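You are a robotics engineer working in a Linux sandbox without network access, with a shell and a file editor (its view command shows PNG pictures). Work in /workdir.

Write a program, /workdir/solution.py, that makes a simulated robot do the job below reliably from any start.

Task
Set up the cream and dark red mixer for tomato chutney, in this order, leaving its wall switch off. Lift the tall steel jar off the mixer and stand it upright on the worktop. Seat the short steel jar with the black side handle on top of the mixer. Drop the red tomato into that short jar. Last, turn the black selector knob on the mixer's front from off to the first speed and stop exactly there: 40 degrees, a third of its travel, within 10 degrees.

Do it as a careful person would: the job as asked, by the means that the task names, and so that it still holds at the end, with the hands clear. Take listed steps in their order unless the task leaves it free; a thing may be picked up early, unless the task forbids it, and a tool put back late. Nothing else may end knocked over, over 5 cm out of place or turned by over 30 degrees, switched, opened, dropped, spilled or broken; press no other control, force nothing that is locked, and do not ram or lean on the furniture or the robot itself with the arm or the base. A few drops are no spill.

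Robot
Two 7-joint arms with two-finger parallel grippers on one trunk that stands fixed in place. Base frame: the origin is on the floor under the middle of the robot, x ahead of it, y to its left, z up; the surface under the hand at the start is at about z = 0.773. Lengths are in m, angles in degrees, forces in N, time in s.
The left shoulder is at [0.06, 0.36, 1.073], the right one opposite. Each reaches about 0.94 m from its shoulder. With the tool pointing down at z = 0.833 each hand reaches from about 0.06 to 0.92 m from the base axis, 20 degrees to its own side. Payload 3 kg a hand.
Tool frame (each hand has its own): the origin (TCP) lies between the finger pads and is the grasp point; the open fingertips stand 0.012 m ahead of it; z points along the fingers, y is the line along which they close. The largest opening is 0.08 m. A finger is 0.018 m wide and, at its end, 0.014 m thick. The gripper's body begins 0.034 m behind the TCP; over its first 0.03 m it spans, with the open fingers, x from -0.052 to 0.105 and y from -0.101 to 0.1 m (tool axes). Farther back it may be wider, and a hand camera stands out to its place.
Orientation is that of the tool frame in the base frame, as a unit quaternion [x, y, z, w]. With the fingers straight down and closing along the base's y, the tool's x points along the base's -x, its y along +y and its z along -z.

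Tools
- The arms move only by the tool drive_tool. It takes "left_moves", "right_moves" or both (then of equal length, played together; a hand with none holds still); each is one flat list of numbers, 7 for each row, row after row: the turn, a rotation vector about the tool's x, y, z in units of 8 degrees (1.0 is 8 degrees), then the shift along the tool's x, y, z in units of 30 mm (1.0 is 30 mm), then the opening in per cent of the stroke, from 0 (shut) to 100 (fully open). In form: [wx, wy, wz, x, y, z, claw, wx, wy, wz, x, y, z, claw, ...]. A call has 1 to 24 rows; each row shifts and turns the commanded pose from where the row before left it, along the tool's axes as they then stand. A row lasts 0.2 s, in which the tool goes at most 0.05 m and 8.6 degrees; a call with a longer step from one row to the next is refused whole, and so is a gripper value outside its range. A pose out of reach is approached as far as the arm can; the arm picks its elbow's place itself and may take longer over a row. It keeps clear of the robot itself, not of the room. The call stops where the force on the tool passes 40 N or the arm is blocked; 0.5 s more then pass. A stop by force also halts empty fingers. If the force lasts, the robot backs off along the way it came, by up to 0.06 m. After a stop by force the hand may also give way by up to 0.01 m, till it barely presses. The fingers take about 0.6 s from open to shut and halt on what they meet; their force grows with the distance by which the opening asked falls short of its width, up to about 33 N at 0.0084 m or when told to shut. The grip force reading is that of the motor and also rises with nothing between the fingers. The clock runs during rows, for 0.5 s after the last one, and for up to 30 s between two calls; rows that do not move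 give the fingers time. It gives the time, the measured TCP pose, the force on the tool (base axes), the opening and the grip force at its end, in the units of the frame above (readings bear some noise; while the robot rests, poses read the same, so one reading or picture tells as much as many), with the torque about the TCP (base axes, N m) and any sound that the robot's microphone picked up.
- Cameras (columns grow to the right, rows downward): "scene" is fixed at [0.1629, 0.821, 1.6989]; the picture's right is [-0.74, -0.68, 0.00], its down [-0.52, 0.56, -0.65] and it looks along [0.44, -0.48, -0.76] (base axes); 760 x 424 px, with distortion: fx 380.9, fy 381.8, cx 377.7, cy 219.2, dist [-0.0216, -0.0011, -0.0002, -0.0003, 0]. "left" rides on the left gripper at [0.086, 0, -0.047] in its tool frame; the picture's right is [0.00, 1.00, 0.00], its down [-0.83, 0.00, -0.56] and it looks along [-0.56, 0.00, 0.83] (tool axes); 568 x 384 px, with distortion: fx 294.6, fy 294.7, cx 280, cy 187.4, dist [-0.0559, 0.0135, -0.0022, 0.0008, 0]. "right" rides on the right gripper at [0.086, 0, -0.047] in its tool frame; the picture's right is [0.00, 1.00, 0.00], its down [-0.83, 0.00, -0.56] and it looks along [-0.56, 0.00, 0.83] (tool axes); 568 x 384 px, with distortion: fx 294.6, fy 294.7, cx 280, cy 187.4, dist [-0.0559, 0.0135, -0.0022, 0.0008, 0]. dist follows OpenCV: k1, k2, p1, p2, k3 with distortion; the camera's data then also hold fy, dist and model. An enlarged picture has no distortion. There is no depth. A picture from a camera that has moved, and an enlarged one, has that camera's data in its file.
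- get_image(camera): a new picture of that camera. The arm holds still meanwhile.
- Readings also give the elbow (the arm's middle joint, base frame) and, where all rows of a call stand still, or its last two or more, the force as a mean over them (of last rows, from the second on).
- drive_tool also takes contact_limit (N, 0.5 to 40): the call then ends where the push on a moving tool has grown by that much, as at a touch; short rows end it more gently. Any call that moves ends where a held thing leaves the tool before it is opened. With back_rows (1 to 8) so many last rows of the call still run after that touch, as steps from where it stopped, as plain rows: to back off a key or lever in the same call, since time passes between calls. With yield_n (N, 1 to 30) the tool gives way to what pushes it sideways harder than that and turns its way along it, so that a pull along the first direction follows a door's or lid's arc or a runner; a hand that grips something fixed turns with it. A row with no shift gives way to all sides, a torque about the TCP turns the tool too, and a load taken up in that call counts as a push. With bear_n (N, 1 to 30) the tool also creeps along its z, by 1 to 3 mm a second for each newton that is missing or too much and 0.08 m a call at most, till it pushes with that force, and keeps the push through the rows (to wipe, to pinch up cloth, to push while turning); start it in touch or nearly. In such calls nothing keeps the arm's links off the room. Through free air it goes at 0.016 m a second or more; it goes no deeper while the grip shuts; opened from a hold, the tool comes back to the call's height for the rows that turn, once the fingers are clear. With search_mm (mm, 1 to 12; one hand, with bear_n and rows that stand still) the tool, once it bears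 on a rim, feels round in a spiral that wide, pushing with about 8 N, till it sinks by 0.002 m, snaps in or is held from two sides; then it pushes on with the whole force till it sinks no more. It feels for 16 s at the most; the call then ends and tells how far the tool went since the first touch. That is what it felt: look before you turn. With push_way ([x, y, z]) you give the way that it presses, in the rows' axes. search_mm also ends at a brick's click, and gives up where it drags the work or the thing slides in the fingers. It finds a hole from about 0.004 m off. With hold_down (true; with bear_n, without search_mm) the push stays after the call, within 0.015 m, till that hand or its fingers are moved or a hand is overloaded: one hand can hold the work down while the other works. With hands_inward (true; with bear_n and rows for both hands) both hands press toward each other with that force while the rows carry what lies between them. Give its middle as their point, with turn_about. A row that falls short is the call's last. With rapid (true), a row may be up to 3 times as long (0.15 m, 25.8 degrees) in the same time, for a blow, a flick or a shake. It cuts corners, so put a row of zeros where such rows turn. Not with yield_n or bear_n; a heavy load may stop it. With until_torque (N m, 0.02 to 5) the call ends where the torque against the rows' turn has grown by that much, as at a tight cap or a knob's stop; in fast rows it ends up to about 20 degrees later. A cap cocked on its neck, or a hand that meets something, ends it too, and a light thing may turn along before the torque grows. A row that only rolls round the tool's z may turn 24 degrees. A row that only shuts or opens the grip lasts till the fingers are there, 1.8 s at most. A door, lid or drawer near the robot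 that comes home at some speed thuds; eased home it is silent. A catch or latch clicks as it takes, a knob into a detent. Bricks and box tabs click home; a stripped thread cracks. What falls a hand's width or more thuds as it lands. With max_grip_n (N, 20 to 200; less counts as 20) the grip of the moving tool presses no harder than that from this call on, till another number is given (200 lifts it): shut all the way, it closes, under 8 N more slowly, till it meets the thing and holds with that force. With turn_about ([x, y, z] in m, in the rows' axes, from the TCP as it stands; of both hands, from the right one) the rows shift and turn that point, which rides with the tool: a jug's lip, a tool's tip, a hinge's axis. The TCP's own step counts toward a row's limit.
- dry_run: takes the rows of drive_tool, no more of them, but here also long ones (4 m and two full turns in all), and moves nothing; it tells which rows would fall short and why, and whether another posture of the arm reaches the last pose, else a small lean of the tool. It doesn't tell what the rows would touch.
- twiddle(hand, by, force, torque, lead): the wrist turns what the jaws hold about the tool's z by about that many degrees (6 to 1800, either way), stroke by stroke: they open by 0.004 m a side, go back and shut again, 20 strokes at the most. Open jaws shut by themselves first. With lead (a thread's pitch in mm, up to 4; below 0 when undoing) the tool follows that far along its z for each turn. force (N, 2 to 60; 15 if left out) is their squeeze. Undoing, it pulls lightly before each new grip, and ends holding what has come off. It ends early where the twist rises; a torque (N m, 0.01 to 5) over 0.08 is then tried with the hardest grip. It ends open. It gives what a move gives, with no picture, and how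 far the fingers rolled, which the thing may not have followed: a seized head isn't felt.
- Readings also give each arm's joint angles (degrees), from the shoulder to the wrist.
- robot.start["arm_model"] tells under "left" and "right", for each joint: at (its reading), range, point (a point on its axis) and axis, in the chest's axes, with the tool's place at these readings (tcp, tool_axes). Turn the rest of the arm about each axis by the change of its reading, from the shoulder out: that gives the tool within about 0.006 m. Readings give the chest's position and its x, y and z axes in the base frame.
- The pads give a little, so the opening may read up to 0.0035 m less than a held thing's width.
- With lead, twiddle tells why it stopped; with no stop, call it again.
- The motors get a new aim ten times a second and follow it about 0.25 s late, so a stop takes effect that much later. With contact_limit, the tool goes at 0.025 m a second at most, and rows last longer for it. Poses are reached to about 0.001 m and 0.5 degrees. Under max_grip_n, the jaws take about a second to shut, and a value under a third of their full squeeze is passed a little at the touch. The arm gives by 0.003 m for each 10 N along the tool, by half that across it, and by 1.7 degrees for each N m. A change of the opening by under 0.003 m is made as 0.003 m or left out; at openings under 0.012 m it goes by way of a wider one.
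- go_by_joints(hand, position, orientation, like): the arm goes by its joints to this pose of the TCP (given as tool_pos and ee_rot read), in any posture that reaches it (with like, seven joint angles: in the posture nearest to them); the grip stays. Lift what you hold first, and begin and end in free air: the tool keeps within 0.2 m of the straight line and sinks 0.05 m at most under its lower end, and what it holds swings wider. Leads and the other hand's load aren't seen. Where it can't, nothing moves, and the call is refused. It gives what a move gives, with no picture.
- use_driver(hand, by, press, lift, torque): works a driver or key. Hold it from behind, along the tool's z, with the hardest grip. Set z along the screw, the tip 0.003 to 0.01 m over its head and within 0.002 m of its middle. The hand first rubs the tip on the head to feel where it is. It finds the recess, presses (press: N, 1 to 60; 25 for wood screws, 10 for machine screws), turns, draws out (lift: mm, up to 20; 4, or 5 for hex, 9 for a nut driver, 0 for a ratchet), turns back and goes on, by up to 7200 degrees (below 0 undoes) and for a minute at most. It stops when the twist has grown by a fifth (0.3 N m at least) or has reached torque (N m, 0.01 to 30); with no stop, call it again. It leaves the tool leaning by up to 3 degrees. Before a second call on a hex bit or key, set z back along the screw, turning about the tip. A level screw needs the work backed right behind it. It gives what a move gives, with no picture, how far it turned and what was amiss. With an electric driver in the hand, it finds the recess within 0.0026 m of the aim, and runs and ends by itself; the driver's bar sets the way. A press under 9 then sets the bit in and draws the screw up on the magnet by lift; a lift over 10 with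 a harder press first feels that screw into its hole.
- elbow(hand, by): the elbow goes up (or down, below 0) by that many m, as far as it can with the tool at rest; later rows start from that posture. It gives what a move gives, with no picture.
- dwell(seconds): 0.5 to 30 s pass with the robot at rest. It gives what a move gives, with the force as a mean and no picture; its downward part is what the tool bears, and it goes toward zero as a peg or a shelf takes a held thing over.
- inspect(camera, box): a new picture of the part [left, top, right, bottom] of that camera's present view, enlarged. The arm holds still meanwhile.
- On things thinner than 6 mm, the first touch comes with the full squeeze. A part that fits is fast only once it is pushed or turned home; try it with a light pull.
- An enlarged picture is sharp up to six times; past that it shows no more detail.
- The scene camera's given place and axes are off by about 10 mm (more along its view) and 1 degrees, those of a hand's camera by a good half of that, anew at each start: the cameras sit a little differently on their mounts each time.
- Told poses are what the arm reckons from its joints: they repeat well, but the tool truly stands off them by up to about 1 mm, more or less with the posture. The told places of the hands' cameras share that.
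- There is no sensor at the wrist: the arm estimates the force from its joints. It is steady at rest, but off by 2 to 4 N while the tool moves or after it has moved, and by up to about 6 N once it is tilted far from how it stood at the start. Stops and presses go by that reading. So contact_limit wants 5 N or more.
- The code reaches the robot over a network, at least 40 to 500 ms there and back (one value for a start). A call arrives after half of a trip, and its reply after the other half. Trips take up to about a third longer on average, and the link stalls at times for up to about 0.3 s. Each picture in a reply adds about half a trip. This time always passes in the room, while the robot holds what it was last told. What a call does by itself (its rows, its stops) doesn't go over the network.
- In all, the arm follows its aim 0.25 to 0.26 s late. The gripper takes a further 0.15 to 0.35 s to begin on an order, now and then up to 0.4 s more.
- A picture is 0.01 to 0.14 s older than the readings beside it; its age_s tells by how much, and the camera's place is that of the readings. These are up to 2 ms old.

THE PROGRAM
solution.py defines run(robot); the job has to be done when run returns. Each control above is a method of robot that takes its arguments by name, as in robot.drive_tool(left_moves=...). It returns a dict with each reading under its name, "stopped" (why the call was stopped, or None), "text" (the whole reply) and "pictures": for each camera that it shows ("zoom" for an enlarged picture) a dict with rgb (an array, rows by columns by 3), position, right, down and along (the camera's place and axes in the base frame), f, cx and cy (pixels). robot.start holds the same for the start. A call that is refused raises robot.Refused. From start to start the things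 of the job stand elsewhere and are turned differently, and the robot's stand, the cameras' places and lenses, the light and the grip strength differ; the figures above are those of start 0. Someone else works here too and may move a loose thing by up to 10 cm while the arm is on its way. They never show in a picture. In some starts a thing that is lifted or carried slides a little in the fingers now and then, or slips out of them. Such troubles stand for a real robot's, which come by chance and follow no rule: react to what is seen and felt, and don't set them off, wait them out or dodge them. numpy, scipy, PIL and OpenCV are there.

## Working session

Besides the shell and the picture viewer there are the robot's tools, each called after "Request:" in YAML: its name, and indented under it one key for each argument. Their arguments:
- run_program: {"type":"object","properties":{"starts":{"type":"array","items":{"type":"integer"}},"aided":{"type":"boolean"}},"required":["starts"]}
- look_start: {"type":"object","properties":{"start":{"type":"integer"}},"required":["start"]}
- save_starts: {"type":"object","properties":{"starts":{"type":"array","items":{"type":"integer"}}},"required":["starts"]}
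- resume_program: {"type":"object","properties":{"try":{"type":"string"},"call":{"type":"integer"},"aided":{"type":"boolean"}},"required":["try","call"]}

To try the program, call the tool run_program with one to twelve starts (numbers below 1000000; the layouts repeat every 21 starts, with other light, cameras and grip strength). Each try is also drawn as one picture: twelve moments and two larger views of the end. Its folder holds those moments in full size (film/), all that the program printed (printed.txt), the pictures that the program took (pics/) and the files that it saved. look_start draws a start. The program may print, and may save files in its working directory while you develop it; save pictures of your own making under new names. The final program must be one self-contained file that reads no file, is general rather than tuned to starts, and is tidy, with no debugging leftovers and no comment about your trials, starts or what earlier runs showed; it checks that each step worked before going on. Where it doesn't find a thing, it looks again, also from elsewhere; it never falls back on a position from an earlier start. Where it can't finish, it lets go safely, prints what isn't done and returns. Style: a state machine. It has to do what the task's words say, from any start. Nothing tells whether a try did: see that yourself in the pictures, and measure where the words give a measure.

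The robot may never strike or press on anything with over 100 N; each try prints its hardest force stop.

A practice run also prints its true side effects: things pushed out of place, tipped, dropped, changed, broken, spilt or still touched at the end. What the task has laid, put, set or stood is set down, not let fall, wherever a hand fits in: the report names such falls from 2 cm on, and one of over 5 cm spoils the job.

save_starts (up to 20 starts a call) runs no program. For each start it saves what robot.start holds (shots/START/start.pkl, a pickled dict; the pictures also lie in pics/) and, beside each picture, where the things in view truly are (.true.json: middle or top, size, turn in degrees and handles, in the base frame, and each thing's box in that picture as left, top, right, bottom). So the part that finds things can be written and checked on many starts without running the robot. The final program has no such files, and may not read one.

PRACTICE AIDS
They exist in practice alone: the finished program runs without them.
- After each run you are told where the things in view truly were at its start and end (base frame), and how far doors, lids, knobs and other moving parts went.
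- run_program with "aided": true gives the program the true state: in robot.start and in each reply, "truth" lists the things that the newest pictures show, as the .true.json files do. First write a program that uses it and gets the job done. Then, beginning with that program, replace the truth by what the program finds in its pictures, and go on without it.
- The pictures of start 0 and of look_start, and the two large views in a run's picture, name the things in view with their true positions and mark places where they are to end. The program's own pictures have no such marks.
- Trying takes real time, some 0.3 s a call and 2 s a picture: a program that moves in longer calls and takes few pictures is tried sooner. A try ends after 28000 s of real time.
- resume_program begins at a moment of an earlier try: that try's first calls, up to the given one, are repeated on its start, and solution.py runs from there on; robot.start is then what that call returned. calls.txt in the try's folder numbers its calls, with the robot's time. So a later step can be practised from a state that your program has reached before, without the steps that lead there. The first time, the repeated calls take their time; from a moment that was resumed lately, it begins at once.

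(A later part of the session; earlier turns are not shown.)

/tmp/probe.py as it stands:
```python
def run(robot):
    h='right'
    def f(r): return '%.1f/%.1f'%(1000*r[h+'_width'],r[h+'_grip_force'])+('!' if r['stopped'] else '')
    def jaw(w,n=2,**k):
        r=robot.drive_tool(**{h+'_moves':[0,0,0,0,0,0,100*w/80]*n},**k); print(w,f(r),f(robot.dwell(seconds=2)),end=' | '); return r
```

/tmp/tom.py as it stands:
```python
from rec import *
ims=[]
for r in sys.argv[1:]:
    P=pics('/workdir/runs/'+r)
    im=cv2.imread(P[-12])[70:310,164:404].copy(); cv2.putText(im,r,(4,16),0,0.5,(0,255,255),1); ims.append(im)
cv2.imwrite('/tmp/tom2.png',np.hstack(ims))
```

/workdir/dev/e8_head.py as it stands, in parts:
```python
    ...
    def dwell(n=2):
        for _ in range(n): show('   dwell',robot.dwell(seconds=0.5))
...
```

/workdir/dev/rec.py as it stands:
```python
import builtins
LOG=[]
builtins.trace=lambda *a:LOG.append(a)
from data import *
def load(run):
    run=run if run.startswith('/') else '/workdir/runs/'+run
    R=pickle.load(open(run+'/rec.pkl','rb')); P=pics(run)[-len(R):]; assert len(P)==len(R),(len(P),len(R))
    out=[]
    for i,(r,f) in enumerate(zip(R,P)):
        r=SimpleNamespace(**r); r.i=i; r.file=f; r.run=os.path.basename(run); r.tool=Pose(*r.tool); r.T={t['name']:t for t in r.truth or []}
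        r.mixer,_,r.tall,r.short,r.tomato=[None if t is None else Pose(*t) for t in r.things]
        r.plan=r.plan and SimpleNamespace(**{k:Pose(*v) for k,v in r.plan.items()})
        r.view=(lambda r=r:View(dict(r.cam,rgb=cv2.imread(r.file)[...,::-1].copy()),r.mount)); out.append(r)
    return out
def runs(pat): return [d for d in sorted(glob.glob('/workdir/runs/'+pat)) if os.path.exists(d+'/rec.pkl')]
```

Request:
run_program:
  starts: [494,495,496,497,498,499,500,501,502,503]

```text
start 494: the program ran to its end; ended at 363 s after 155 calls; force stops 0; side effects: none; picture: runs/106_start494/film.png
truly, at the start (base frame, m): tall mixer jar middle [0.908, -0.376, 1.012], turned 2.0 degrees; main worktop top [0.653, 0.414, 0.767], turned 2.0 degrees; small mixer jar middle [0.539, -0.416, 0.82], turned 129.0 degrees; ripe tomato middle [0.386, -0.273, 0.785], turned 144.0 degrees; mixer speed knob middle [0.772, -0.382, 0.835], turned to 0.0 degrees (shut 0.0, open 120.0); small mixer jar lid middle [0.465, 0.107, 0.788], turned 2.0 degrees; tall mixer jar lid middle [0.884, -0.377, 1.118], turned 2.0 degrees
truly, at the end (base frame, m): tall mixer jar middle [0.533, -0.158, 0.852], turned -17.0 degrees; main worktop top [0.653, 0.414, 0.767], turned 2.0 degrees; small mixer jar middle [0.866, -0.391, 0.98], turned -146.0 degrees; ripe tomato middle [0.899, -0.39, 0.978], turned -100.0 degrees; mixer speed knob middle [0.772, -0.382, 0.835], turned to 40.1 degrees (shut 0.0, open 120.0); mixer grinder middle [0.884, -0.377, 0.858], turned -88.0 degrees; mixer grinder plug middle [1.047, -0.511, 0.942], turned -88.0 degrees; peppercorn cup middle [0.828, -0.199, 0.805], turned 8.0 degrees; pressure cooker lid middle [0.641, -0.733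, 1.062], turned 152.0 degrees; tall mixer jar lid middle [0.51, -0.151, 0.958], turned -17.0 degrees; mixer wall switch middle [1.044, -0.591, 0.946], turned to -11.0 degrees (shut -11.0, open 11.0); pressure cooker middle [0.652, -0.739, 0.964], turned 152.0 degrees; mixer grinder cord middle [1.027, -0.468, 0.803]; brass pestle middle [0.762, -0.082, 0.854], turned 2.0 degrees
truly, parts that move: mixer speed knob turns from 0 (shut) to 120 (open) degrees: 0 at the start, 0 to 40.1 on the way, 40.1 at the end; mixer wall switch turns from -11 (shut) to 11 (open) degrees: -11 at the start, -11 to -11 on the way, -11 at the end; coconut scraper crank turns from 0 (shut) to 360 (open) degrees: -0.4 at the start, -0.4 to -0.4 on the way, -0.4 at the end; puri press lid turns from 0 (shut) to 110 (open) degrees: 110 at the start, 110 to 110 on the way, 110 at the end; top ladle drawer slides from 0 (shut) to 430 (open) mm: 76 at the start, 76 to 76 on the way, 76 at the end; mixer coupler turns from 0 (shut) to 360 (open) degrees: 0 at the start, 0 to 0 on the way, 0 at the end; middle ladle drawer slides from 0 (shut) to 430 (open) mm: 0 at the start, 0 to 0 on the way, 0 at the end

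start 495: the program ran to its end; ended at 327 s after 155 calls; force stops 0; side effects: none; picture: runs/106_start495/film.png
truly, at the start (base frame, m): tall mixer jar middle [0.919, -0.123, 1.022], turned 4.0 degrees; main worktop top [0.644, 0.661, 0.777], turned 4.0 degrees; small mixer jar middle [0.517, 0.0, 0.829], turned -146.0 degrees; mixer jar seat top [0.894, -0.125, 0.937], turned 4.0 degrees; ripe tomato middle [0.472, -0.138, 0.795], turned 94.0 degrees; mixer speed knob middle [0.783, -0.132, 0.845], turned to 0.0 degrees (shut 0.0, open 120.0); tall mixer jar lid middle [0.894, -0.125, 1.128], turned 4.0 degrees; puri press lid middle [0.682, 0.335, 0.901], turned to 110.0 degrees (shut 0.0, open 110.0); pressure cooker lid middle [0.66, -0.487, 1.072], turned 154.0 degrees; kadhi ladle middle [0.99, 0.322, 1.251], turned -86.0 degrees; pressure cooker middle [0.671, -0.492, 0.974], turned 154.0 degrees; flour sieve middle [0.981, 0.439, 1.307], turned -86.0 degrees; brass mortar middle [0.654, 0.191, 0.82], turned 4.0 degrees; brass pestle middle [0.766, 0.168, 0.864], turned 4.0 degrees
truly, at the end (base frame, m): tall mixer jar middle [0.433, 0.181, 0.862], turned 44.0 degrees; main worktop top [0.644, 0.661, 0.777], turned 4.0 degrees; small mixer jar middle [0.872, -0.131, 0.989], turned -169.0 degrees; mixer jar seat top [0.894, -0.125, 0.937], turned 4.0 degrees; ripe tomato middle [0.889, -0.106, 0.991], turned 87.0 degrees; mixer speed knob middle [0.783, -0.132, 0.845], turned to 39.9 degrees (shut 0.0, open 120.0); mixer grinder middle [0.894, -0.125, 0.868], turned -86.0 degrees; peppercorn cup middle [0.834, 0.052, 0.815], turned 9.0 degrees; mixer grinder plug middle [1.061, -0.255, 0.952], turned -86.0 degrees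; pressure cooker lid middle [0.66, -0.487, 1.072], turned 154.0 degrees; brass pestle middle [0.766, 0.168, 0.864], turned 4.0 degrees; pressure cooker middle [0.671, -0.492, 0.974], turned 154.0 degrees; mixer wall switch middle [1.06, -0.335, 0.956], turned to -11.0 degrees (shut -11.0, open 11.0); mixer grinder cord middle [1.04, -0.212, 0.813]; brass mortar middle [0.654, 0.191, 0.82], turned 4.0 degrees
truly, parts that move: mixer speed knob turns from 0 (shut) to 120 (open) degrees: 0 at the start, 0 to 39.9 on the way, 39.9 at the end; puri press lid turns from 0 (shut) to 110 (open) degrees: 110 at the start, 110 to 110 on the way, 110 at the end; mixer wall switch turns from -11 (shut) to 11 (open) degrees: -11 at the start, -11 to -11 on the way, -11 at the end; coconut scraper crank turns from 0 (shut) to 360 (open) degrees: -0.4 at the start, -0.4 to -0.4 on the way, -0.4 at the end; mixer coupler turns from 0 (shut) to 360 (open) degrees: -0 at the start, -0 to -0 on the way, -0 at the end; top ladle drawer slides from 0 (shut) to 430 (open) mm: 0 at the start, 0 to 0 on the way, 0 at the end

start 496: the program ran to its end; ended at 659 s after 305 calls; force stops 0; side effects: ripe tomato broken; picture: runs/106_start496/film.png
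truly, at the start (base frame, m): tall mixer jar middle [0.833, -0.376, 1.029], turned -1.0 degrees; main worktop top [0.628, 0.429, 0.783], turned -1.0 degrees; small mixer jar middle [0.512, -0.166, 0.836], turned 175.0 degrees; mixer jar seat top [0.808, -0.375, 0.943], turned -1.0 degrees; ripe tomato middle [0.439, -0.302, 0.801], turned 110.0 degrees; mixer speed knob middle [0.697, -0.373, 0.851], turned to 0.0 degrees (shut 0.0, open 120.0); puri press lid middle [0.637, 0.102, 0.907], turned to 110.0 degrees (shut 0.0, open 110.0); kadhi ladle middle [0.942, 0.061, 1.258], turned -91.0 degrees; flour sieve middle [0.944, 0.178, 1.313], turned -91.0 degrees; tall mixer jar lid middle [0.808, -0.375, 1.135], turned -1.0 degrees; brass pestle middle [0.706, -0.073, 0.871], turned -1.0 degrees; pressure cooker lid middle [0.543, -0.715, 1.079], turned 149.0 degrees; brass mortar middle [0.597, -0.04, 0.826], turned -1.0 degrees; coconut scraper crank middle [0.904, 0.001, 0.923], turned to -0.4 degrees (shut 0.0, open 360.0); bhaji masher middle [0.946, 0.296, 1.266], turned -91.0 degrees; peeled chikoo middle [0.72, 0.063, 0.807], turned -4.0 degrees
truly, at the end (base frame, m): tall mixer jar middle [0.427, -0.048, 0.869], turned 56.0 degrees; main worktop top [0.628, 0.429, 0.783], turned -1.0 degrees; small mixer jar middle [0.8, -0.357, 0.996], turned 112.0 degrees; mixer jar seat top [0.808, -0.376, 0.943], turned -1.0 degrees; mixer speed knob middle [0.697, -0.373, 0.851], turned to 40.7 degrees (shut 0.0, open 120.0); mixer grinder middle [0.808, -0.376, 0.874], turned -91.0 degrees; mixer grinder plug middle [0.963, -0.519, 0.958], turned -91.0 degrees; peppercorn cup middle [0.764, -0.194, 0.821], turned 4.0 degrees; pressure cooker lid middle [0.543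, -0.715, 1.079], turned 149.0 degrees; mixer wall switch middle [0.955, -0.599, 0.963], turned to -11.0 degrees (shut -11.0, open 11.0); pressure cooker middle [0.553, -0.722, 0.981], turned 149.0 degrees; mixer grinder cord middle [0.945, -0.475, 0.819]; brass pestle middle [0.706, -0.073, 0.871], turned -1.0 degrees; tall mixer jar lid middle [0.414, -0.069, 0.975], turned 56.0 degrees
truly, parts that move: mixer speed knob turns from 0 (shut) to 120 (open) degrees: 0 at the start, 0 to 40.7 on the way, 40.7 at the end; puri press lid turns from 0 (shut) to 110 (open) degrees: 110 at the start, 110 to 110 on the way, 110 at the end; coconut scraper crank turns from 0 (shut) to 360 (open) degrees: -0.4 at the start, -0.4 to -0.4 on the way, -0.4 at the end; mixer wall switch turns from -11 (shut) to 11 (open) degrees: -11 at the start, -11 to -11 on the way, -11 at the end; mixer coupler turns from 0 (shut) to 360 (open) degrees: -0 at the start, -0 to -0 on the way, -0 at the end; top ladle drawer slides from 0 (shut) to 430 (open) mm: 0 at the start, 0 to 0 on the way, 0 at the end
Setback in take_tall_jar: a move was stopped
Setback in take_short_jar: the short jar is no longer where it was
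Setback in take_tomato: the load was lost
Setback in take_tomato: the grip missed
Setback in take_tomato: the tomato is too flat on this side

start 497: the program ran to its end; ended at 338 s after 155 calls; force stops 0; side effects: none; picture: runs/106_start497/film.png
truly, at the start (base frame, m): tall mixer jar middle [0.831, -0.166, 1.015], turned -4.0 degrees; main worktop top [0.668, 0.649, 0.769], turned -4.0 degrees; small mixer jar middle [0.552, -0.055, 0.822], turned 85.0 degrees; mixer jar seat top [0.806, -0.165, 0.929], turned -4.0 degrees; ripe tomato middle [0.391, 0.169, 0.787], turned 42.0 degrees; mixer speed knob middle [0.695, -0.156, 0.837], turned to 0.0 degrees (shut 0.0, open 120.0); tall mixer jar lid middle [0.806, -0.165, 1.121], turned -4.0 degrees; puri press lid middle [0.661, 0.321, 0.893], turned to 110.0 degrees (shut 0.0, open 110.0); pressure cooker lid middle [0.524, -0.49, 1.065], turned 146.0 degrees; brass mortar middle [0.612, 0.181, 0.812], turned -4.0 degrees; brass pestle middle [0.72, 0.143, 0.857], turned -4.0 degrees; small mixer jar lid middle [0.446, 0.365, 0.79], turned -4.0 degrees; pressure cooker middle [0.534, -0.497, 0.967], turned 146.0 degrees; peeled chikoo middle [0.741, 0.278, 0.793], turned -7.0 degrees; kadhi ladle middle [0.963, 0.265, 1.244], turned -94.0 degrees; mixer grinder middle [0.806, -0.165, 0.86], turned -94.0 degrees
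truly, at the end (base frame, m): tall mixer jar middle [0.417, 0.017, 0.855], turned 28.0 degrees; main worktop top [0.668, 0.649, 0.769], turned -4.0 degrees; small mixer jar middle [0.808, -0.14, 0.982], turned 84.0 degrees; mixer jar seat top [0.806, -0.165, 0.929], turned -4.0 degrees; ripe tomato middle [0.822, -0.156, 0.982], turned -72.0 degrees; mixer speed knob middle [0.695, -0.156, 0.837], turned to 39.9 degrees (shut 0.0, open 120.0); mixer grinder middle [0.806, -0.165, 0.86], turned -94.0 degrees; tall mixer jar lid middle [0.396, 0.005, 0.961], turned 28.0 degrees; peppercorn cup middle [0.771, 0.019, 0.807], turned 1.0 degrees; mixer grinder plug middle [0.953, -0.316, 0.944], turned -94.0 degrees; pressure cooker lid middle [0.524, -0.49, 1.065], turned 146.0 degrees; brass pestle middle [0.72, 0.143, 0.857], turned -4.0 degrees; mixer wall switch middle [0.941, -0.396, 0.949], turned to -11.0 degrees (shut -11.0, open 11.0); mixer grinder cord middle [0.938, -0.271, 0.805]; brass mortar middle [0.612, 0.181, 0.812], turned -4.0 degrees
truly, parts that move: mixer speed knob turns from 0 (shut) to 120 (open) degrees: 0 at the start, 0 to 39.9 on the way, 39.9 at the end; puri press lid turns from 0 (shut) to 110 (open) degrees: 110 at the start, 110 to 110 on the way, 110 at the end; mixer wall switch turns from -11 (shut) to 11 (open) degrees: -11 at the start, -11 to -11 on the way, -11 at the end; coconut scraper crank turns from 0 (shut) to 360 (open) degrees: -0.4 at the start, -0.4 to -0.4 on the way, -0.4 at the end; top ladle drawer slides from 0 (shut) to 430 (open) mm: 0 at the start, 0 to 0 on the way, 0 at the end; mixer coupler turns from 0 (shut) to 360 (open) degrees: -0 at the start, -0 to -0 on the way, -0 at the end

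start 498: the program ran to its end; ended at 406 s after 188 calls; force stops 0; side effects: none; picture: runs/106_start498/film.png
truly, at the start (base frame, m): tall mixer jar middle [0.898, 0.043, 1.029], turned 2.0 degrees; main worktop top [0.647, 0.835, 0.784], turned 2.0 degrees; small mixer jar middle [0.608, 0.148, 0.837], turned 96.0 degrees; ripe tomato middle [0.507, 0.368, 0.802], turned -99.0 degrees; mixer speed knob middle [0.762, 0.039, 0.852], turned to 0.0 degrees (shut 0.0, open 120.0); tall mixer jar lid middle [0.874, 0.042, 1.136], turned 2.0 degrees; pressure cooker lid middle [0.629, -0.313, 1.08], turned 152.0 degrees; pressure cooker middle [0.639, -0.318, 0.981], turned 152.0 degrees; puri press lid middle [0.675, 0.509, 0.908], turned to 110.0 degrees (shut 0.0, open 110.0)
truly, at the end (base frame, m): tall mixer jar middle [0.458, -0.096, 0.869], turned -12.0 degrees; main worktop top [0.647, 0.835, 0.784], turned 2.0 degrees; small mixer jar middle [0.892, 0.057, 0.997], turned 39.0 degrees; ripe tomato middle [0.887, 0.026, 0.995], turned -64.0 degrees; mixer speed knob middle [0.762, 0.038, 0.852], turned to 39.9 degrees (shut 0.0, open 120.0); mixer grinder middle [0.874, 0.042, 0.875], turned -88.0 degrees; tall mixer jar lid middle [0.434, -0.091, 0.976], turned -12.0 degrees; peppercorn cup middle [0.819, 0.221, 0.822], turned 7.0 degrees; mixer grinder plug middle [1.036, -0.093, 0.959], turned -88.0 degrees; pressure cooker lid middle [0.629, -0.313, 1.08], turned 152.0 degrees; brass pestle middle [0.754, 0.338, 0.872], turned 2.0 degrees; mixer wall switch middle [1.033, -0.173, 0.964], turned to -11.0 degrees (shut -11.0, open 11.0); pressure cooker middle [0.639, -0.318, 0.981], turned 152.0 degrees; mixer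 grinder cord middle [1.016, -0.049, 0.82]; brass mortar middle [0.643, 0.365, 0.827], turned 2.0 degrees
truly, parts that move: mixer speed knob turns from 0 (shut) to 120 (open) degrees: 0 at the start, 0 to 39.9 on the way, 39.9 at the end; puri press lid turns from 0 (shut) to 110 (open) degrees: 110 at the start, 110 to 110 on the way, 110 at the end; mixer wall switch turns from -11 (shut) to 11 (open) degrees: -11 at the start, -11 to -11 on the way, -11 at the end; coconut scraper crank turns from 0 (shut) to 360 (open) degrees: -0.4 at the start, -0.4 to -0.4 on the way, -0.4 at the end; large burner knob turns from 0 (shut) to 160 (open) degrees: 0 at the start, 0 to 0 on the way, 0 at the end; mixer coupler turns from 0 (shut) to 360 (open) degrees: -0 at the start, -0 to -0 on the way, -0 at the end
Setback in take_tomato: a move was stopped

start 499: the program ran to its end; ended at 333 s after 154 calls; force stops 0; side effects: none; picture: runs/106_start499/film.png
truly, at the start (base frame, m): tall mixer jar middle [0.894, -0.362, 1.013], turned -1.0 degrees; main worktop top [0.685, 0.442, 0.767], turned -1.0 degrees; small mixer jar middle [0.639, -0.24, 0.82], turned -2.0 degrees; ripe tomato middle [0.425, -0.309, 0.785], turned 117.0 degrees; mixer speed knob middle [0.758, -0.36, 0.835], turned to 0.0 degrees (shut 0.0, open 120.0); pressure cooker lid middle [0.607, -0.703, 1.063], turned 149.0 degrees; puri press lid middle [0.696, 0.114, 0.891], turned to 110.0 degrees (shut 0.0, open 110.0); pressure cooker middle [0.617, -0.71, 0.965], turned 149.0 degrees; tall mixer jar lid middle [0.87, -0.362, 1.119], turned -1.0 degrees; brass mortar middle [0.656, -0.028, 0.81], turned -1.0 degrees
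truly, at the end (base frame, m): tall mixer jar middle [0.488, -0.48, 0.853], turned -17.0 degrees; main worktop top [0.685, 0.442, 0.767], turned -1.0 degrees; small mixer jar middle [0.889, -0.349, 0.98], turned 32.0 degrees; ripe tomato middle [0.873, -0.382, 0.986], turned -16.0 degrees; mixer speed knob middle [0.758, -0.36, 0.835], turned to 40.0 degrees (shut 0.0, open 120.0); mixer grinder middle [0.87, -0.362, 0.858], turned -91.0 degrees; tall mixer jar lid middle [0.465, -0.473, 0.959], turned -17.0 degrees; peppercorn cup middle [0.824, -0.181, 0.805], turned 4.0 degrees; mixer grinder plug middle [1.025, -0.505, 0.942], turned -91.0 degrees; pressure cooker lid middle [0.607, -0.703, 1.063], turned 149.0 degrees; mixer wall switch middle [1.018, -0.585, 0.947], turned to -11.0 degrees (shut -11.0, open 11.0); brass pestle middle [0.766, -0.06, 0.855], turned -1.0 degrees; pressure cooker middle [0.617, -0.71, 0.965], turned 149.0 degrees; mixer grinder cord middle [1.007, -0.461, 0.803]; brass mortar middle [0.656, -0.028, 0.81], turned -1.0 degrees
truly, parts that move: mixer speed knob turns from 0 (shut) to 120 (open) degrees: 0 at the start, 0 to 40 on the way, 40 at the end; puri press lid turns from 0 (shut) to 110 (open) degrees: 110 at the start, 110 to 110 on the way, 110 at the end; mixer wall switch turns from -11 (shut) to 11 (open) degrees: -11 at the start, -11 to -11 on the way, -11 at the end; coconut scraper crank turns from 0 (shut) to 360 (open) degrees: -0.4 at the start, -0.4 to -0.4 on the way, -0.4 at the end; top ladle drawer slides from 0 (shut) to 430 (open) mm: 0 at the start, 0 to 0 on the way, 0 at the end; mixer coupler turns from 0 (shut) to 360 (open) degrees: -0 at the start, -0 to -0 on the way, -0 at the end

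start 500: the program ran to its end; ended at 427 s after 182 calls; force stops 0; side effects: none; picture: runs/106_start500/film.png
truly, at the start (base frame, m): tall mixer jar middle [0.873, -0.059, 1.029], turned 7.0 degrees; main worktop top [0.559, 0.711, 0.784], turned 7.0 degrees; small mixer jar middle [0.439, 0.075, 0.837], turned -15.0 degrees; mixer jar seat top [0.849, -0.062, 0.944], turned 7.0 degrees; ripe tomato middle [0.496, -0.208, 0.802], turned 49.0 degrees; mixer speed knob middle [0.738, -0.074, 0.852], turned to 0.0 degrees (shut 0.0, open 120.0); tall mixer jar lid middle [0.849, -0.062, 1.136], turned 7.0 degrees; pressure cooker lid middle [0.633, -0.435, 1.08], turned 157.0 degrees; pressure cooker middle [0.644, -0.44, 0.981], turned 157.0 degrees; puri press lid middle [0.614, 0.387, 0.908], turned to 110.0 degrees (shut 0.0, open 110.0); kadhi ladle middle [0.921, 0.39, 1.259], turned -83.0 degrees; flour sieve middle [0.907, 0.506, 1.314], turned -83.0 degrees; mixer grinder middle [0.849, -0.062, 0.875], turned -83.0 degrees
truly, at the end (base frame, m): tall mixer jar middle [0.35, 0.218, 0.869], turned 51.0 degrees; main worktop top [0.559, 0.711, 0.784], turned 7.0 degrees; small mixer jar middle [0.852, -0.086, 0.997], turned -83.0 degrees; mixer jar seat top [0.849, -0.062, 0.944], turned 7.0 degrees; ripe tomato middle [0.868, -0.057, 0.995], turned -30.0 degrees; mixer speed knob middle [0.738, -0.075, 0.852], turned to 40.3 degrees (shut 0.0, open 120.0); mixer grinder middle [0.849, -0.062, 0.875], turned -83.0 degrees; peppercorn cup middle [0.78, 0.112, 0.822], turned 12.0 degrees; mixer grinder plug middle [1.022, -0.183, 0.959], turned -83.0 degrees; pressure cooker lid middle [0.633, -0.435, 1.08], turned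 157.0 degrees; brass pestle middle [0.706, 0.224, 0.872], turned 7.0 degrees; mixer wall switch middle [1.025, -0.263, 0.963], turned to -11.0 degrees (shut -11.0, open 11.0); pressure cooker middle [0.644, -0.44, 0.981], turned 157.0 degrees; mixer grinder cord middle [0.999, -0.141, 0.82]; brass mortar middle [0.593, 0.241, 0.827], turned 7.0 degrees
truly, parts that move: mixer speed knob turns from 0 (shut) to 120 (open) degrees: 0 at the start, 0 to 40.3 on the way, 40.3 at the end; puri press lid turns from 0 (shut) to 110 (open) degrees: 110 at the start, 110 to 110 on the way, 110 at the end; mixer wall switch turns from -11 (shut) to 11 (open) degrees: -11 at the start, -11 to -11 on the way, -11 at the end; coconut scraper crank turns from 0 (shut) to 360 (open) degrees: -0.4 at the start, -0.4 to -0.4 on the way, -0.4 at the end; mixer coupler turns from 0 (shut) to 360 (open) degrees: -0 at the start, -0 to -0 on the way, -0 at the end; top ladle drawer slides from 0 (shut) to 430 (open) mm: 0 at the start, 0 to 0 on the way, 0 at the end; large burner knob turns from 0 (shut) to 160 (open) degrees: 0 at the start, 0 to 0 on the way, 0 at the end; middle ladle drawer slides from 0 (shut) to 430 (open) mm: 82.3 at the start, 82.3 to 82.3 on the way, 82.3 at the end
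Setback in stand_tall_jar: a move was stopped

start 501: the program ran to its end; ended at 340 s after 155 calls; force stops 0; side effects: none; picture: runs/106_start501/film.png
truly, at the start (base frame, m): tall mixer jar middle [0.873, -0.141, 1.028], turned -1.0 degrees; main worktop top [0.666, 0.663, 0.783], turned -1.0 degrees; small mixer jar middle [0.634, -0.101, 0.835], turned 63.0 degrees; ripe tomato middle [0.432, 0.193, 0.801], turned -68.0 degrees; mixer speed knob middle [0.737, -0.138, 0.851], turned to 0.0 degrees (shut 0.0, open 120.0); puri press lid middle [0.676, 0.336, 0.907], turned to 110.0 degrees (shut 0.0, open 110.0); pressure cooker lid middle [0.584, -0.482, 1.078], turned 149.0 degrees; kadhi ladle middle [0.982, 0.296, 1.257], turned -91.0 degrees; tall mixer jar lid middle [0.849, -0.141, 1.134], turned -1.0 degrees; brass pestle middle [0.745, 0.161, 0.87], turned -1.0 degrees; pressure cooker middle [0.595, -0.488, 0.98], turned 149.0 degrees; brass mortar middle [0.636, 0.194, 0.826], turned -1.0 degrees; flour sieve middle [0.983, 0.413, 1.313], turned -91.0 degrees
truly, at the end (base frame, m): tall mixer jar middle [0.533, 0.043, 0.868], turned -5.0 degrees; main worktop top [0.666, 0.663, 0.783], turned -1.0 degrees; small mixer jar middle [0.85, -0.117, 0.995], turned 85.0 degrees; mixer speed knob middle [0.737, -0.139, 0.851], turned to 40.7 degrees (shut 0.0, open 120.0); mixer grinder middle [0.849, -0.141, 0.874], turned -91.0 degrees; tall mixer jar lid middle [0.509, 0.045, 0.974], turned -5.0 degrees; mixer grinder plug middle [1.004, -0.284, 0.958], turned -91.0 degrees; peppercorn cup middle [0.804, 0.04, 0.821], turned 4.0 degrees; pressure cooker lid middle [0.584, -0.482, 1.078], turned 149.0 degrees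; mixer wall switch middle [0.996, -0.364, 0.962], turned to -11.0 degrees (shut -11.0, open 11.0); pressure cooker middle [0.595, -0.488, 0.98], turned 149.0 degrees; brass pestle middle [0.745, 0.161, 0.87], turned -1.0 degrees; mixer grinder cord middle [0.986, -0.24, 0.819]
truly, parts that move: mixer speed knob turns from 0 (shut) to 120 (open) degrees: 0 at the start, 0 to 40.7 on the way, 40.7 at the end; puri press lid turns from 0 (shut) to 110 (open) degrees: 110 at the start, 110 to 110 on the way, 110 at the end; mixer wall switch turns from -11 (shut) to 11 (open) degrees: -11 at the start, -11 to -11 on the way, -11 at the end; coconut scraper crank turns from 0 (shut) to 360 (open) degrees: -0.4 at the start, -0.4 to -0.4 on the way, -0.4 at the end; top ladle drawer slides from 0 (shut) to 430 (open) mm: 62 at the start, 62 to 62 on the way, 62 at the end; mixer coupler turns from 0 (shut) to 360 (open) degrees: -0 at the start, -0 to -0 on the way, -0 at the end

start 502: the program ran to its end; ended at 359 s after 155 calls; force stops 0; side effects: none; picture: runs/106_start502/film.png
truly, at the start (base frame, m): tall mixer jar middle [0.842, -0.204, 1.023], turned -2.0 degrees; main worktop top [0.651, 0.604, 0.778], turned -2.0 degrees; small mixer jar middle [0.539, -0.037, 0.83], turned -5.0 degrees; mixer jar seat top [0.818, -0.203, 0.937], turned -2.0 degrees; ripe tomato middle [0.319, 0.116, 0.796], turned 108.0 degrees; mixer speed knob middle [0.707, -0.199, 0.845], turned to 0.0 degrees (shut 0.0, open 120.0); tall mixer jar lid middle [0.818, -0.203, 1.129], turned -2.0 degrees; pressure cooker lid middle [0.547, -0.539, 1.073], turned 148.0 degrees; pressure cooker middle [0.558, -0.545, 0.975], turned 148.0 degrees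; puri press lid middle [0.655, 0.276, 0.901], turned to 110.0 degrees (shut 0.0, open 110.0); mixer grinder middle [0.818, -0.203, 0.868], turned -92.0 degrees
truly, at the end (base frame, m): tall mixer jar middle [0.392, -0.257, 0.863], turned -39.0 degrees; main worktop top [0.651, 0.604, 0.778], turned -2.0 degrees; small mixer jar middle [0.841, -0.195, 0.99], turned 19.0 degrees; mixer jar seat top [0.818, -0.203, 0.937], turned -2.0 degrees; mixer speed knob middle [0.707, -0.199, 0.845], turned to 40.6 degrees (shut 0.0, open 120.0); mixer grinder middle [0.818, -0.203, 0.868], turned -92.0 degrees; tall mixer jar lid middle [0.373, -0.242, 0.969], turned -39.0 degrees; peppercorn cup middle [0.776, -0.021, 0.815], turned 3.0 degrees; mixer grinder plug middle [0.97, -0.35, 0.952], turned -92.0 degrees; pressure cooker lid middle [0.547, -0.539, 1.073], turned 148.0 degrees; brass pestle middle [0.72, 0.101, 0.865], turned -2.0 degrees; mixer wall switch middle [0.961, -0.429, 0.957], turned to -11.0 degrees (shut -11.0, open 11.0); pressure cooker middle [0.558, -0.545, 0.975], turned 148.0 degrees; mixer grinder cord middle [0.953, -0.305, 0.813]; brass mortar middle [0.612, 0.135, 0.82], turned -2.0 degrees
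truly, parts that move: mixer speed knob turns from 0 (shut) to 120 (open) degrees: 0 at the start, 0 to 40.6 on the way, 40.6 at the end; puri press lid turns from 0 (shut) to 110 (open) degrees: 110 at the start, 110 to 110 on the way, 110 at the end; mixer wall switch turns from -11 (shut) to 11 (open) degrees: -11 at the start, -11 to -11 on the way, -11 at the end; coconut scraper crank turns from 0 (shut) to 360 (open) degrees: -0.4 at the start, -0.4 to -0.4 on the way, -0.4 at the end; large burner knob turns from 0 (shut) to 160 (open) degrees: 0 at the start, 0 to 0 on the way, 0 at the end; mixer coupler turns from 0 (shut) to 360 (open) degrees: 0 at the start, 0 to 0 on the way, 0 at the end; top ladle drawer slides from 0 (shut) to 430 (open) mm: 0 at the start, 0 to 0 on the way, 0 at the end; right pot cupboard door turns from 0 (shut) to 105 (open) degrees: 0 at the start, 0 to 0 on the way, 0 at the end

start 503: the program ran to its end; ended at 344 s after 155 calls; force stops 0; side effects: none; picture: runs/106_start503/film.png
truly, at the start (base frame, m): tall mixer jar middle [0.86, -0.006, 1.028], turned 5.0 degrees; main worktop top [0.568, 0.772, 0.783], turned 5.0 degrees; small mixer jar middle [0.506, -0.073, 0.836], turned -150.0 degrees; mixer jar seat top [0.836, -0.008, 0.943], turned 5.0 degrees; ripe tomato middle [0.59, 0.174, 0.801], turned -38.0 degrees; mixer speed knob middle [0.725, -0.018, 0.851], turned to 0.0 degrees (shut 0.0, open 120.0); puri press lid middle [0.613, 0.447, 0.907], turned to 110.0 degrees (shut 0.0, open 110.0); kadhi ladle middle [0.921, 0.44, 1.258], turned -85.0 degrees; pressure cooker lid middle [0.61, -0.376, 1.079], turned 155.0 degrees; tall mixer jar lid middle [0.836, -0.008, 1.135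], turned 5.0 degrees; brass pestle middle [0.701, 0.281, 0.871], turned 5.0 degrees; brass mortar middle [0.589, 0.302, 0.826], turned 5.0 degrees; flour sieve middle [0.91, 0.557, 1.313], turned -85.0 degrees; pressure cooker middle [0.621, -0.381, 0.98], turned 155.0 degrees; coconut scraper crank middle [0.889, 0.376, 0.923], turned to -0.4 degrees (shut 0.0, open 360.0); peeled chikoo middle [0.7, 0.418, 0.807], turned 2.0 degrees
truly, at the end (base frame, m): tall mixer jar middle [0.366, 0.287, 0.868], turned 46.0 degrees; main worktop top [0.568, 0.772, 0.783], turned 5.0 degrees; small mixer jar middle [0.837, -0.032, 0.996], turned -93.0 degrees; mixer jar seat top [0.836, -0.009, 0.943], turned 5.0 degrees; ripe tomato middle [0.855, -0.012, 0.996], turned -79.0 degrees; mixer speed knob middle [0.725, -0.018, 0.851], turned to 44.9 degrees (shut 0.0, open 120.0); mixer grinder middle [0.836, -0.009, 0.874], turned -85.0 degrees; peppercorn cup middle [0.772, 0.167, 0.821], turned 10.0 degrees; mixer grinder plug middle [1.005, -0.134, 0.958], turned -85.0 degrees; pressure cooker lid middle [0.61, -0.376, 1.079], turned 155.0 degrees; brass pestle middle [0.701, 0.281, 0.871], turned 5.0 degrees; pressure cooker middle [0.621, -0.381, 0.98], turned 155.0 degrees; mixer wall switch middle [1.006, -0.215, 0.963], turned to -11.0 degrees (shut -11.0, open 11.0); mixer grinder cord middle [0.983, -0.092, 0.819]; brass mortar middle [0.589, 0.302, 0.826], turned 5.0 degrees
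truly, parts that move: mixer speed knob turns from 0 (shut) to 120 (open) degrees: 0 at the start, 0 to 44.9 on the way, 44.9 at the end; puri press lid turns from 0 (shut) to 110 (open) degrees: 110 at the start, 110 to 110 on the way, 110 at the end; coconut scraper crank turns from 0 (shut) to 360 (open) degrees: -0.4 at the start, -0.4 to -0.4 on the way, -0.4 at the end; mixer wall switch turns from -11 (shut) to 11 (open) degrees: -11 at the start, -11 to -11 on the way, -11 at the end; mixer coupler turns from 0 (shut) to 360 (open) degrees: 0 at the start, 0 to 0 on the way, 0 at the end; top ladle drawer slides from 0 (shut) to 430 (open) mm: 0 at the start, 0 to 0 on the way, 0 at the end
```

```bash
cd /workdir/dev; PYTHONPATH=.:$PYTHONPATH python /tmp/tom.py 106_start496 106_start501 106_start502; cd ..; awk 'NR>150 && $4=="drive_tool" {printf "%s:%s ", $1,$2} NR>150 && $4=="get_image" && prev=="drive_tool" {printf "[%s img] ",$1} NR>150 && $4=="go_by_joints" && prev=="drive_tool" {print ""} {prev=$4}' runs/106_start496/calls.txt; echo; python - <<'E'
import glob
from PIL import Image, ImageDraw
calls=[l.split() for l in open('/workdir/runs/106_start496/calls.txt')]
P=sorted(glob.glob('/workdir/runs/106_start496/pics/*.png'))[3:]
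ids=[i for i,c in enumerate(calls) if c[3] in('get_image','inspect')]
assert len(ids)==len(P),(len(ids),len(P))
sel=[(i+1,p) for i,p in zip(ids,P) if i>158 and calls[i-1][3]=='drive_tool'][:8]
W=Image.new('RGB',(340*4,230*2))
for k,(n,p) in enumerate(sel):
    im=Image.open(p).convert('RGB').resize((340,230)); ImageDraw.Draw(im).text((4,4),'%d %s'%(n,p[-13:]),fill='yellow'); W.paste(im,((k//2)*340,(k%2)*230))
W.save('/tmp/a.png')
E
```

```text
157:339.2 158:344.3 159:349.3 160:354.3 [161 img] 162:358.5 [163 img] 164:362.8 165:364.2 166:365.8 167:367.5 168:368.9 169:371.0 170:374.4 171:375.9 
189:411.4 190:416.4 191:421.4 192:426.5 [193 img] 194:430.7 [195 img] 196:434.7 197:435.9 198:437.9 199:439.2 200:441.2 201:444.8 202:446.2 
220:476.1 221:481.1 222:486.2 223:491.2 [224 img] 225:495.4 [226 img] 227:497.8 228:501.0 229:502.4 
256:545.5 257:550.5 258:555.5 259:560.7 [260 img] 261:564.9 [262 img] 263:569.0 264:570.2 265:571.6 266:573.3 267:576.9 268:581.7 269:586.6 270:588.0 271:590.0 272:591.2 273:592.6 
291:622.4 292:627.4 293:632.4 294:637.5 [295 img] 297:642.5 298:644.0 299:649.4 300:650.8 301:653.4 [302 img] 304:656.0 305:658.6 
```

View /tmp/tom2.png

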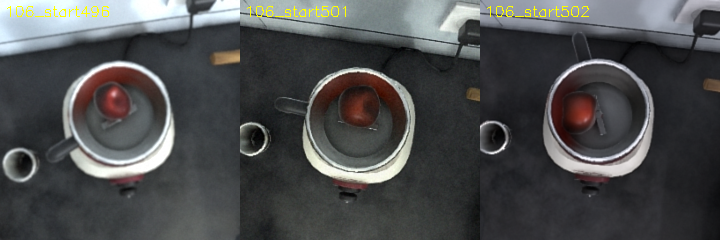

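View /tmp/a.png

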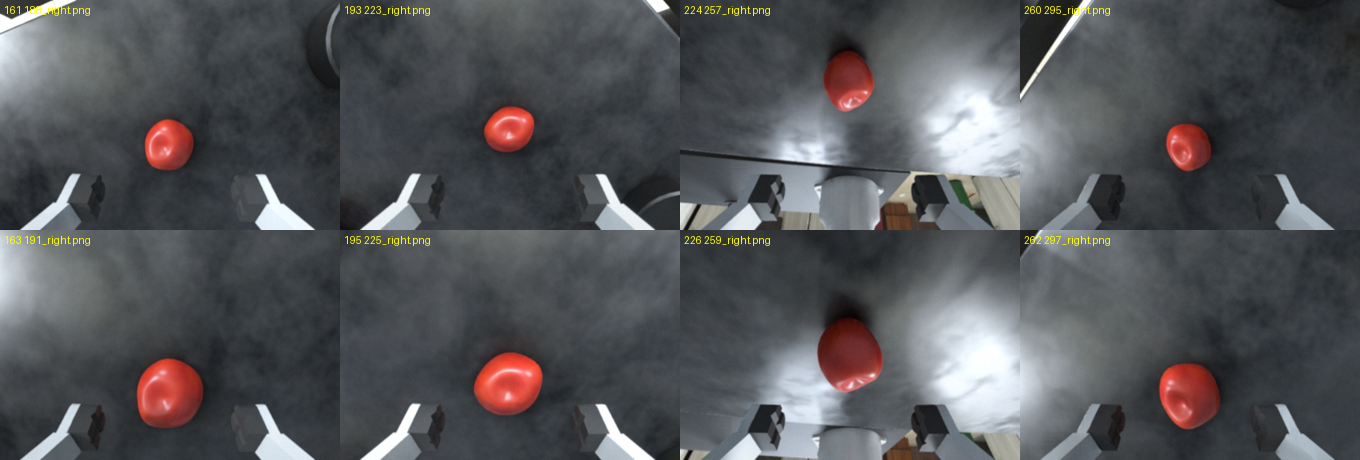

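```bash
cd /workdir; cat > solution.py <<'E'
def run(robot):
    s=robot.start
    print(s["right_tool_pos"], s["right_ee_rot"], s["right_width"], s["right_grip_force"], s["right_force"], [l for l in s["text"].split("\n") if not l.startswith(("left_","right_","time","chest"))])
    s=robot.dwell(seconds=0.5); print(s["right_width"], s["right_grip_force"])
    r=robot.get_image(camera="right")
    for t in r.get("truth") or []:
        if t["name"]=="ripe tomato": print({k:v for k,v in t.items() if k!="box"})
E
cat dev/t_sq.py | head -30; cat runs/*/log.txt | grep "^squeeze" | tail -40 | awk '{printf "(%.1f %.1f %.1f) ", $2*1000,$3*1000,$4}'
```

```text
import glob,re,sys
for d in sorted(sum((glob.glob('/workdir/runs/'+p) for p in sys.argv[1:]),[])):
    L=open(d+'/log.txt').read().split('\n')
    out=[];on=False
    for i,l in enumerate(L):
        if l.startswith('STATE take_tomato'): on=True; out.append('\n   '); sq=False
        if l.startswith('STATE inspect') or l.startswith('STATE recover'): on=False
        if not on: continue
        if l.startswith('  pic'):
            m=re.search(r"\], (-?[\d.]+), (\d+),",l); pic='yaw%s tilt%s'%m.groups() if m else ''
        if l.startswith('squeeze'):
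            x=[float(v) for v in l.split()[1:]]
            if not sq: out.append(pic)
            sq=True
            if max(x[2:])>0.35: out.append('%.0f>%.1f/%s'%(1000*x[0],1000*x[1],','.join('%g'%v for v in x[2:])))
            last=i
            if x[3]>4.5:
                out.append('|')
                for l2 in L[i+1:i+12]:
                    m=re.search(r' w ([\d.]+) g ([\d.]+)',l2)
                    if l2.startswith('squeeze') or (m and float(m[1])>.056): break
                    if m: out.append('%.1f/%s'%(1000*float(m[1]),m[2]))
    print(d.split('/')[-1],' '.join(out))
(48.5 49.9 6.0) (45.5 48.6 11.7) (48.6 50.2 8.9) (46.2 48.4 8.3) (44.1 46.5 14.6) (44.8 47.3 14.0) (47.1 48.9 7.3) (43.8 47.3 16.8) (44.7 47.3 13.9) (44.1 48.0 15.1) (44.9 47.7 11.6) (46.0 48.8 9.3) (43.8 45.5 13.7) (46.7 49.9 14.9) (47.2 50.1 13.6) (44.8 47.1 9.6) (43.8 45.5 11.6) (45.6 48.0 15.4) (43.6 46.3 15.8) (45.2 47.3 11.7) (46.3 49.7 11.1) (43.9 46.4 11.6) (42.8 45.7 19.7) (45.5 47.3 11.0) (44.8 47.7 12.7) (44.8 48.1 15.7) (46.8 49.8 10.9) (43.3 46.4 13.8) (44.5 48.0 12.5) (46.6 47.7 8.4) (45.5 47.9 10.1) (46.8 49.4 13.4) (43.9 46.4 14.7) (43.2 46.6 16.6) (44.7 47.5 15.3) (45.8 49.0 21.0) (46.1 49.0 17.8) (44.9 47.0 13.6) (45.3 47.6 10.4) (45.8 48.2 12.2) 
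```

Request:
resume_program:
  try: "106_start496"
  call: 166
  aided: true

```text
start 496: the program ran to its end; ended at 367 s after 2 calls; force stops 0; side effects: ripe tomato broken; ripe tomato is still touched; picture: runs/107_start496/film.png
truly, at the start (base frame, m): tall mixer jar middle [0.833, -0.376, 1.029], turned -1.0 degrees; main worktop top [0.628, 0.429, 0.783], turned -1.0 degrees; small mixer jar middle [0.512, -0.166, 0.836], turned 175.0 degrees; mixer jar seat top [0.808, -0.375, 0.943], turned -1.0 degrees; ripe tomato middle [0.439, -0.302, 0.801], turned 110.0 degrees; mixer speed knob middle [0.697, -0.373, 0.851], turned to 0.0 degrees (shut 0.0, open 120.0); puri press lid middle [0.637, 0.102, 0.907], turned to 110.0 degrees (shut 0.0, open 110.0); kadhi ladle middle [0.942, 0.061, 1.258], turned -91.0 degrees; flour sieve middle [0.944, 0.178, 1.313], turned -91.0 degrees; tall mixer jar lid middle [0.808, -0.375, 1.135], turned -1.0 degrees; brass pestle middle [0.706, -0.073, 0.871], turned -1.0 degrees; pressure cooker lid middle [0.543, -0.715, 1.079], turned 149.0 degrees; brass mortar middle [0.597, -0.04, 0.826], turned -1.0 degrees; coconut scraper crank middle [0.904, 0.001, 0.923], turned to -0.4 degrees (shut 0.0, open 360.0); bhaji masher middle [0.946, 0.296, 1.266], turned -91.0 degrees; peeled chikoo middle [0.72, 0.063, 0.807], turned -4.0 degrees
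truly, at the end (base frame, m): tall mixer jar middle [0.427, -0.048, 0.869], turned 56.0 degrees; main worktop top [0.628, 0.429, 0.783], turned -1.0 degrees; small mixer jar middle [0.799, -0.356, 0.996], turned 112.0 degrees; mixer jar seat top [0.808, -0.375, 0.943], turned -1.0 degrees; ripe tomato middle [0.439, -0.303, 0.801], turned 111.0 degrees; mixer speed knob middle [0.697, -0.373, 0.851], turned to 0.0 degrees (shut 0.0, open 120.0); top ladle drawer middle [0.425, -0.366, 0.629], slid to 0.0 (shut 0.0, open 0.43); tall mixer jar lid middle [0.414, -0.069, 0.975], turned 56.0 degrees; brass mortar middle [0.597, -0.04, 0.826], turned -1.0 degrees; peppercorn cup middle [0.764, -0.194, 0.821], turned 4.0 degrees; brass pestle middle [0.706, -0.073, 0.871], turned -1.0 degrees; mixer grinder middle [0.808, -0.375, 0.874], turned -91.0 degrees; small mixer jar lid middle [0.421, 0.134, 0.804], turned -1.0 degrees
truly, parts that move: mixer speed knob turns from 0 (shut) to 120 (open) degrees: 0 at the start, 0 to 0 on the way, 0 at the end; puri press lid turns from 0 (shut) to 110 (open) degrees: 110 at the start, 110 to 110 on the way, 110 at the end; coconut scraper crank turns from 0 (shut) to 360 (open) degrees: -0.4 at the start, -0.4 to -0.4 on the way, -0.4 at the end; mixer wall switch turns from -11 (shut) to 11 (open) degrees: -11 at the start, -11 to -11 on the way, -11 at the end; top ladle drawer slides from 0 (shut) to 430 (open) mm: 0 at the start, 0 to 0 on the way, 0 at the end
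[0.4388, -0.303, 0.8031] [0.179, 0.95, 0.048, -0.253] 0.0403 21.0 [-0.2, 1.7, 1.7] ["right joints allow a turn about the tool's z of: [110.0, -270.0]", 'stopped in row 2 (right hand): the held thing left the tool; the commanded pose is now the measured one']
0.045 0.1
{'name': 'ripe tomato', 'centre': [0.439, -0.303, 0.801], 'size': [0.052, 0.052, 0.046], 'yaw': 111.0, 'tilt': 22, 'foot_top_z': [0.767, 0.836]}
```

Request:
resume_program:
  try: "106_start496"
  call: 198
  aided: true

```text
start 496: the program ran to its end; ended at 439 s after 2 calls; force stops 0; side effects: ripe tomato broken; ripe tomato is still touched; picture: runs/108_start496/film.png
truly, at the start (base frame, m): tall mixer jar middle [0.833, -0.376, 1.029], turned -1.0 degrees; main worktop top [0.628, 0.429, 0.783], turned -1.0 degrees; small mixer jar middle [0.512, -0.166, 0.836], turned 175.0 degrees; mixer jar seat top [0.808, -0.375, 0.943], turned -1.0 degrees; ripe tomato middle [0.439, -0.302, 0.801], turned 110.0 degrees; mixer speed knob middle [0.697, -0.373, 0.851], turned to 0.0 degrees (shut 0.0, open 120.0); puri press lid middle [0.637, 0.102, 0.907], turned to 110.0 degrees (shut 0.0, open 110.0); kadhi ladle middle [0.942, 0.061, 1.258], turned -91.0 degrees; flour sieve middle [0.944, 0.178, 1.313], turned -91.0 degrees; tall mixer jar lid middle [0.808, -0.375, 1.135], turned -1.0 degrees; brass pestle middle [0.706, -0.073, 0.871], turned -1.0 degrees; pressure cooker lid middle [0.543, -0.715, 1.079], turned 149.0 degrees; brass mortar middle [0.597, -0.04, 0.826], turned -1.0 degrees; coconut scraper crank middle [0.904, 0.001, 0.923], turned to -0.4 degrees (shut 0.0, open 360.0); bhaji masher middle [0.946, 0.296, 1.266], turned -91.0 degrees; peeled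 chikoo middle [0.72, 0.063, 0.807], turned -4.0 degrees
truly, at the end (base frame, m): tall mixer jar middle [0.427, -0.048, 0.869], turned 56.0 degrees; main worktop top [0.628, 0.429, 0.783], turned -1.0 degrees; small mixer jar middle [0.799, -0.356, 0.996], turned 112.0 degrees; ripe tomato middle [0.44, -0.304, 0.801], turned 112.0 degrees; mixer speed knob middle [0.697, -0.373, 0.851], turned to 0.0 degrees (shut 0.0, open 120.0); top ladle drawer middle [0.425, -0.366, 0.629], slid to 0.0 (shut 0.0, open 0.43); tall mixer jar lid middle [0.414, -0.069, 0.975], turned 56.0 degrees; brass mortar middle [0.597, -0.04, 0.826], turned -1.0 degrees; peppercorn cup middle [0.764, -0.194, 0.821], turned 4.0 degrees; brass pestle middle [0.706, -0.073, 0.871], turned -1.0 degrees; mixer grinder middle [0.808, -0.375, 0.874], turned -91.0 degrees; small mixer jar lid middle [0.421, 0.134, 0.804], turned -1.0 degrees
truly, parts that move: mixer speed knob turns from 0 (shut) to 120 (open) degrees: 0 at the start, 0 to 0 on the way, 0 at the end; puri press lid turns from 0 (shut) to 110 (open) degrees: 110 at the start, 110 to 110 on the way, 110 at the end; coconut scraper crank turns from 0 (shut) to 360 (open) degrees: -0.4 at the start, -0.4 to -0.4 on the way, -0.4 at the end; top ladle drawer slides from 0 (shut) to 430 (open) mm: 0 at the start, 0 to 0 on the way, 0 at the end; mixer wall switch turns from -11 (shut) to 11 (open) degrees: -11 at the start, -11 to -11 on the way, -11 at the end
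[0.4394, -0.3038, 0.8022] [-0.325, 0.93, -0.056, -0.164] 0.045 0.1 [-0.9, 0.8, -0.7] ["right joints allow a turn about the tool's z of: [140.0, -200.0]", 'stopped in row 2 (right hand): the held thing left the tool; the commanded pose is now the measured one']
0.045 0.7
{'name': 'ripe tomato', 'centre': [0.44, -0.304, 0.801], 'size': [0.052, 0.052, 0.046], 'yaw': 112.0, 'tilt': 22, 'foot_top_z': [0.767, 0.836]}
```

```bash
cd /workdir; cp solution.py /tmp/probe.py; cp /tmp/final_v7.py solution.py
```

```text
(no output)
```

```bash
cd /workdir; grep -n "^TOMATO_\|TOMATO_RADIUS, \|TOMATO_MIDDLE =" src/d_things.py; sed -n '/^def red_balls/,/^def find_tomato/p' src/d_things.py | tail -8; cat dev/t_wid.py | head -30; cat > solution.py <<'E'
def run(robot):
    for w in (0.060,0.056,0.0525,0.049,0.0455):
        s=robot.drive_tool(right_moves=[0,0,0,0,0,0,w/0.08*100]*2)
        out=[(s["right_width"], s["right_grip_force"], s["stopped"])]
        for _ in range(2):
            s=robot.dwell(seconds=0.5); out.append((s["right_width"], s["right_grip_force"]))
        print(w,out)
        if w==0.0525 or w==0.049: robot.get_image(camera="right")
E
```

```text
14:TOMATO_RADIUS = 0.0265
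15:TOMATO_MIDDLE = 0.0185
        axis = unit(np.linalg.lstsq(rays, np.ones(len(rays)), rcond=None)[0])
        distance = (worktop + TOMATO_MIDDLE - view.at[2]) / min(axis[2], -1e-3)
        radii = distance * norm(np.cross(rays, axis)) / TOMATO_RADIUS
        if len(radii) >= 8 and abs(radii.mean() - 1.0) < 0.2 and radii.std() < 0.12:
            yield view.at + distance * axis, view.at + distance * rays


def find_tomato(views, worktop):
from rec import *
import re
rows=[]
for d in runs('04[5-7]*'):
    R=load(d); txt=open(d+'/log.txt').read()
    for part in txt.split('STATE take_tomato')[1:]:
        part=part.split('STATE')[0]
        sq=np.array([[float(x) for x in l.split()[1:]] for l in part.split('\n') if l.startswith('squeeze')])
        ids=[int(x) for x in re.findall(r'pic (\d+)',part)]
        if not len(sq): continue
        out=[]
        for i in ids:
            r=R[i]; v=r.view(); m=find_tomato([v],r.mixer.origin[2])
            mask=ndimage.binary_opening(ndimage.binary_fill_holes(tomato_red(v)),iterations=2)
            lab,_=ndimage.label(mask); p=v.project(m).astype(int); ys,xs=np.nonzero(lab==lab[p[1],p[0]])
            rays=v.rays(np.c_[xs,ys].astype(float)); tr=np.array(r.T['ripe tomato']['centre'])
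            out+=[1000*norm(m-v.at)*np.ptp(rays@r.tool.axes[:,1]),1000*norm(tr-v.at)*np.ptp(rays@r.tool.axes[:,1])]
        f=np.median(sq[:,2:],1); first=sq[f>0.45][0]; last=sq[-1]
        T=r.T['ripe tomato']
        g=r.plan['grip'] if isinstance(r.plan,dict) else r.plan.grip
        rel=wrap(2*(bearing(r.tool.axes[:,1])-T['yaw']))/2
        row=out+[1000*first[1]+np.median(first[2:])/2.4,1000*last[1]+f[-1]/2.4,1000*last[0],f[-1]]
        rows.append(row)
        print('%-12s'%r.run,np.round(row,1),'tilt',T['tilt'],'rel',round(rel))
rows=np.array(rows)
for k in range(5): print(k,(rows[:,k]-rows[:,5]).mean().round(2),(rows[:,k]-rows[:,5]).std().round(2))
print(rows[:,5].mean(),rows[:,5].std())
w=rows[:,[0,2]].mean(1)
for g in (0,0.5,0.75,1):
    F=rows[:,7]+1.5*(rows[:,6]-(46+g*(w-53.5))); print(g,F.mean().round(1),F.std().round(2),np.sort(F).round(1))
```

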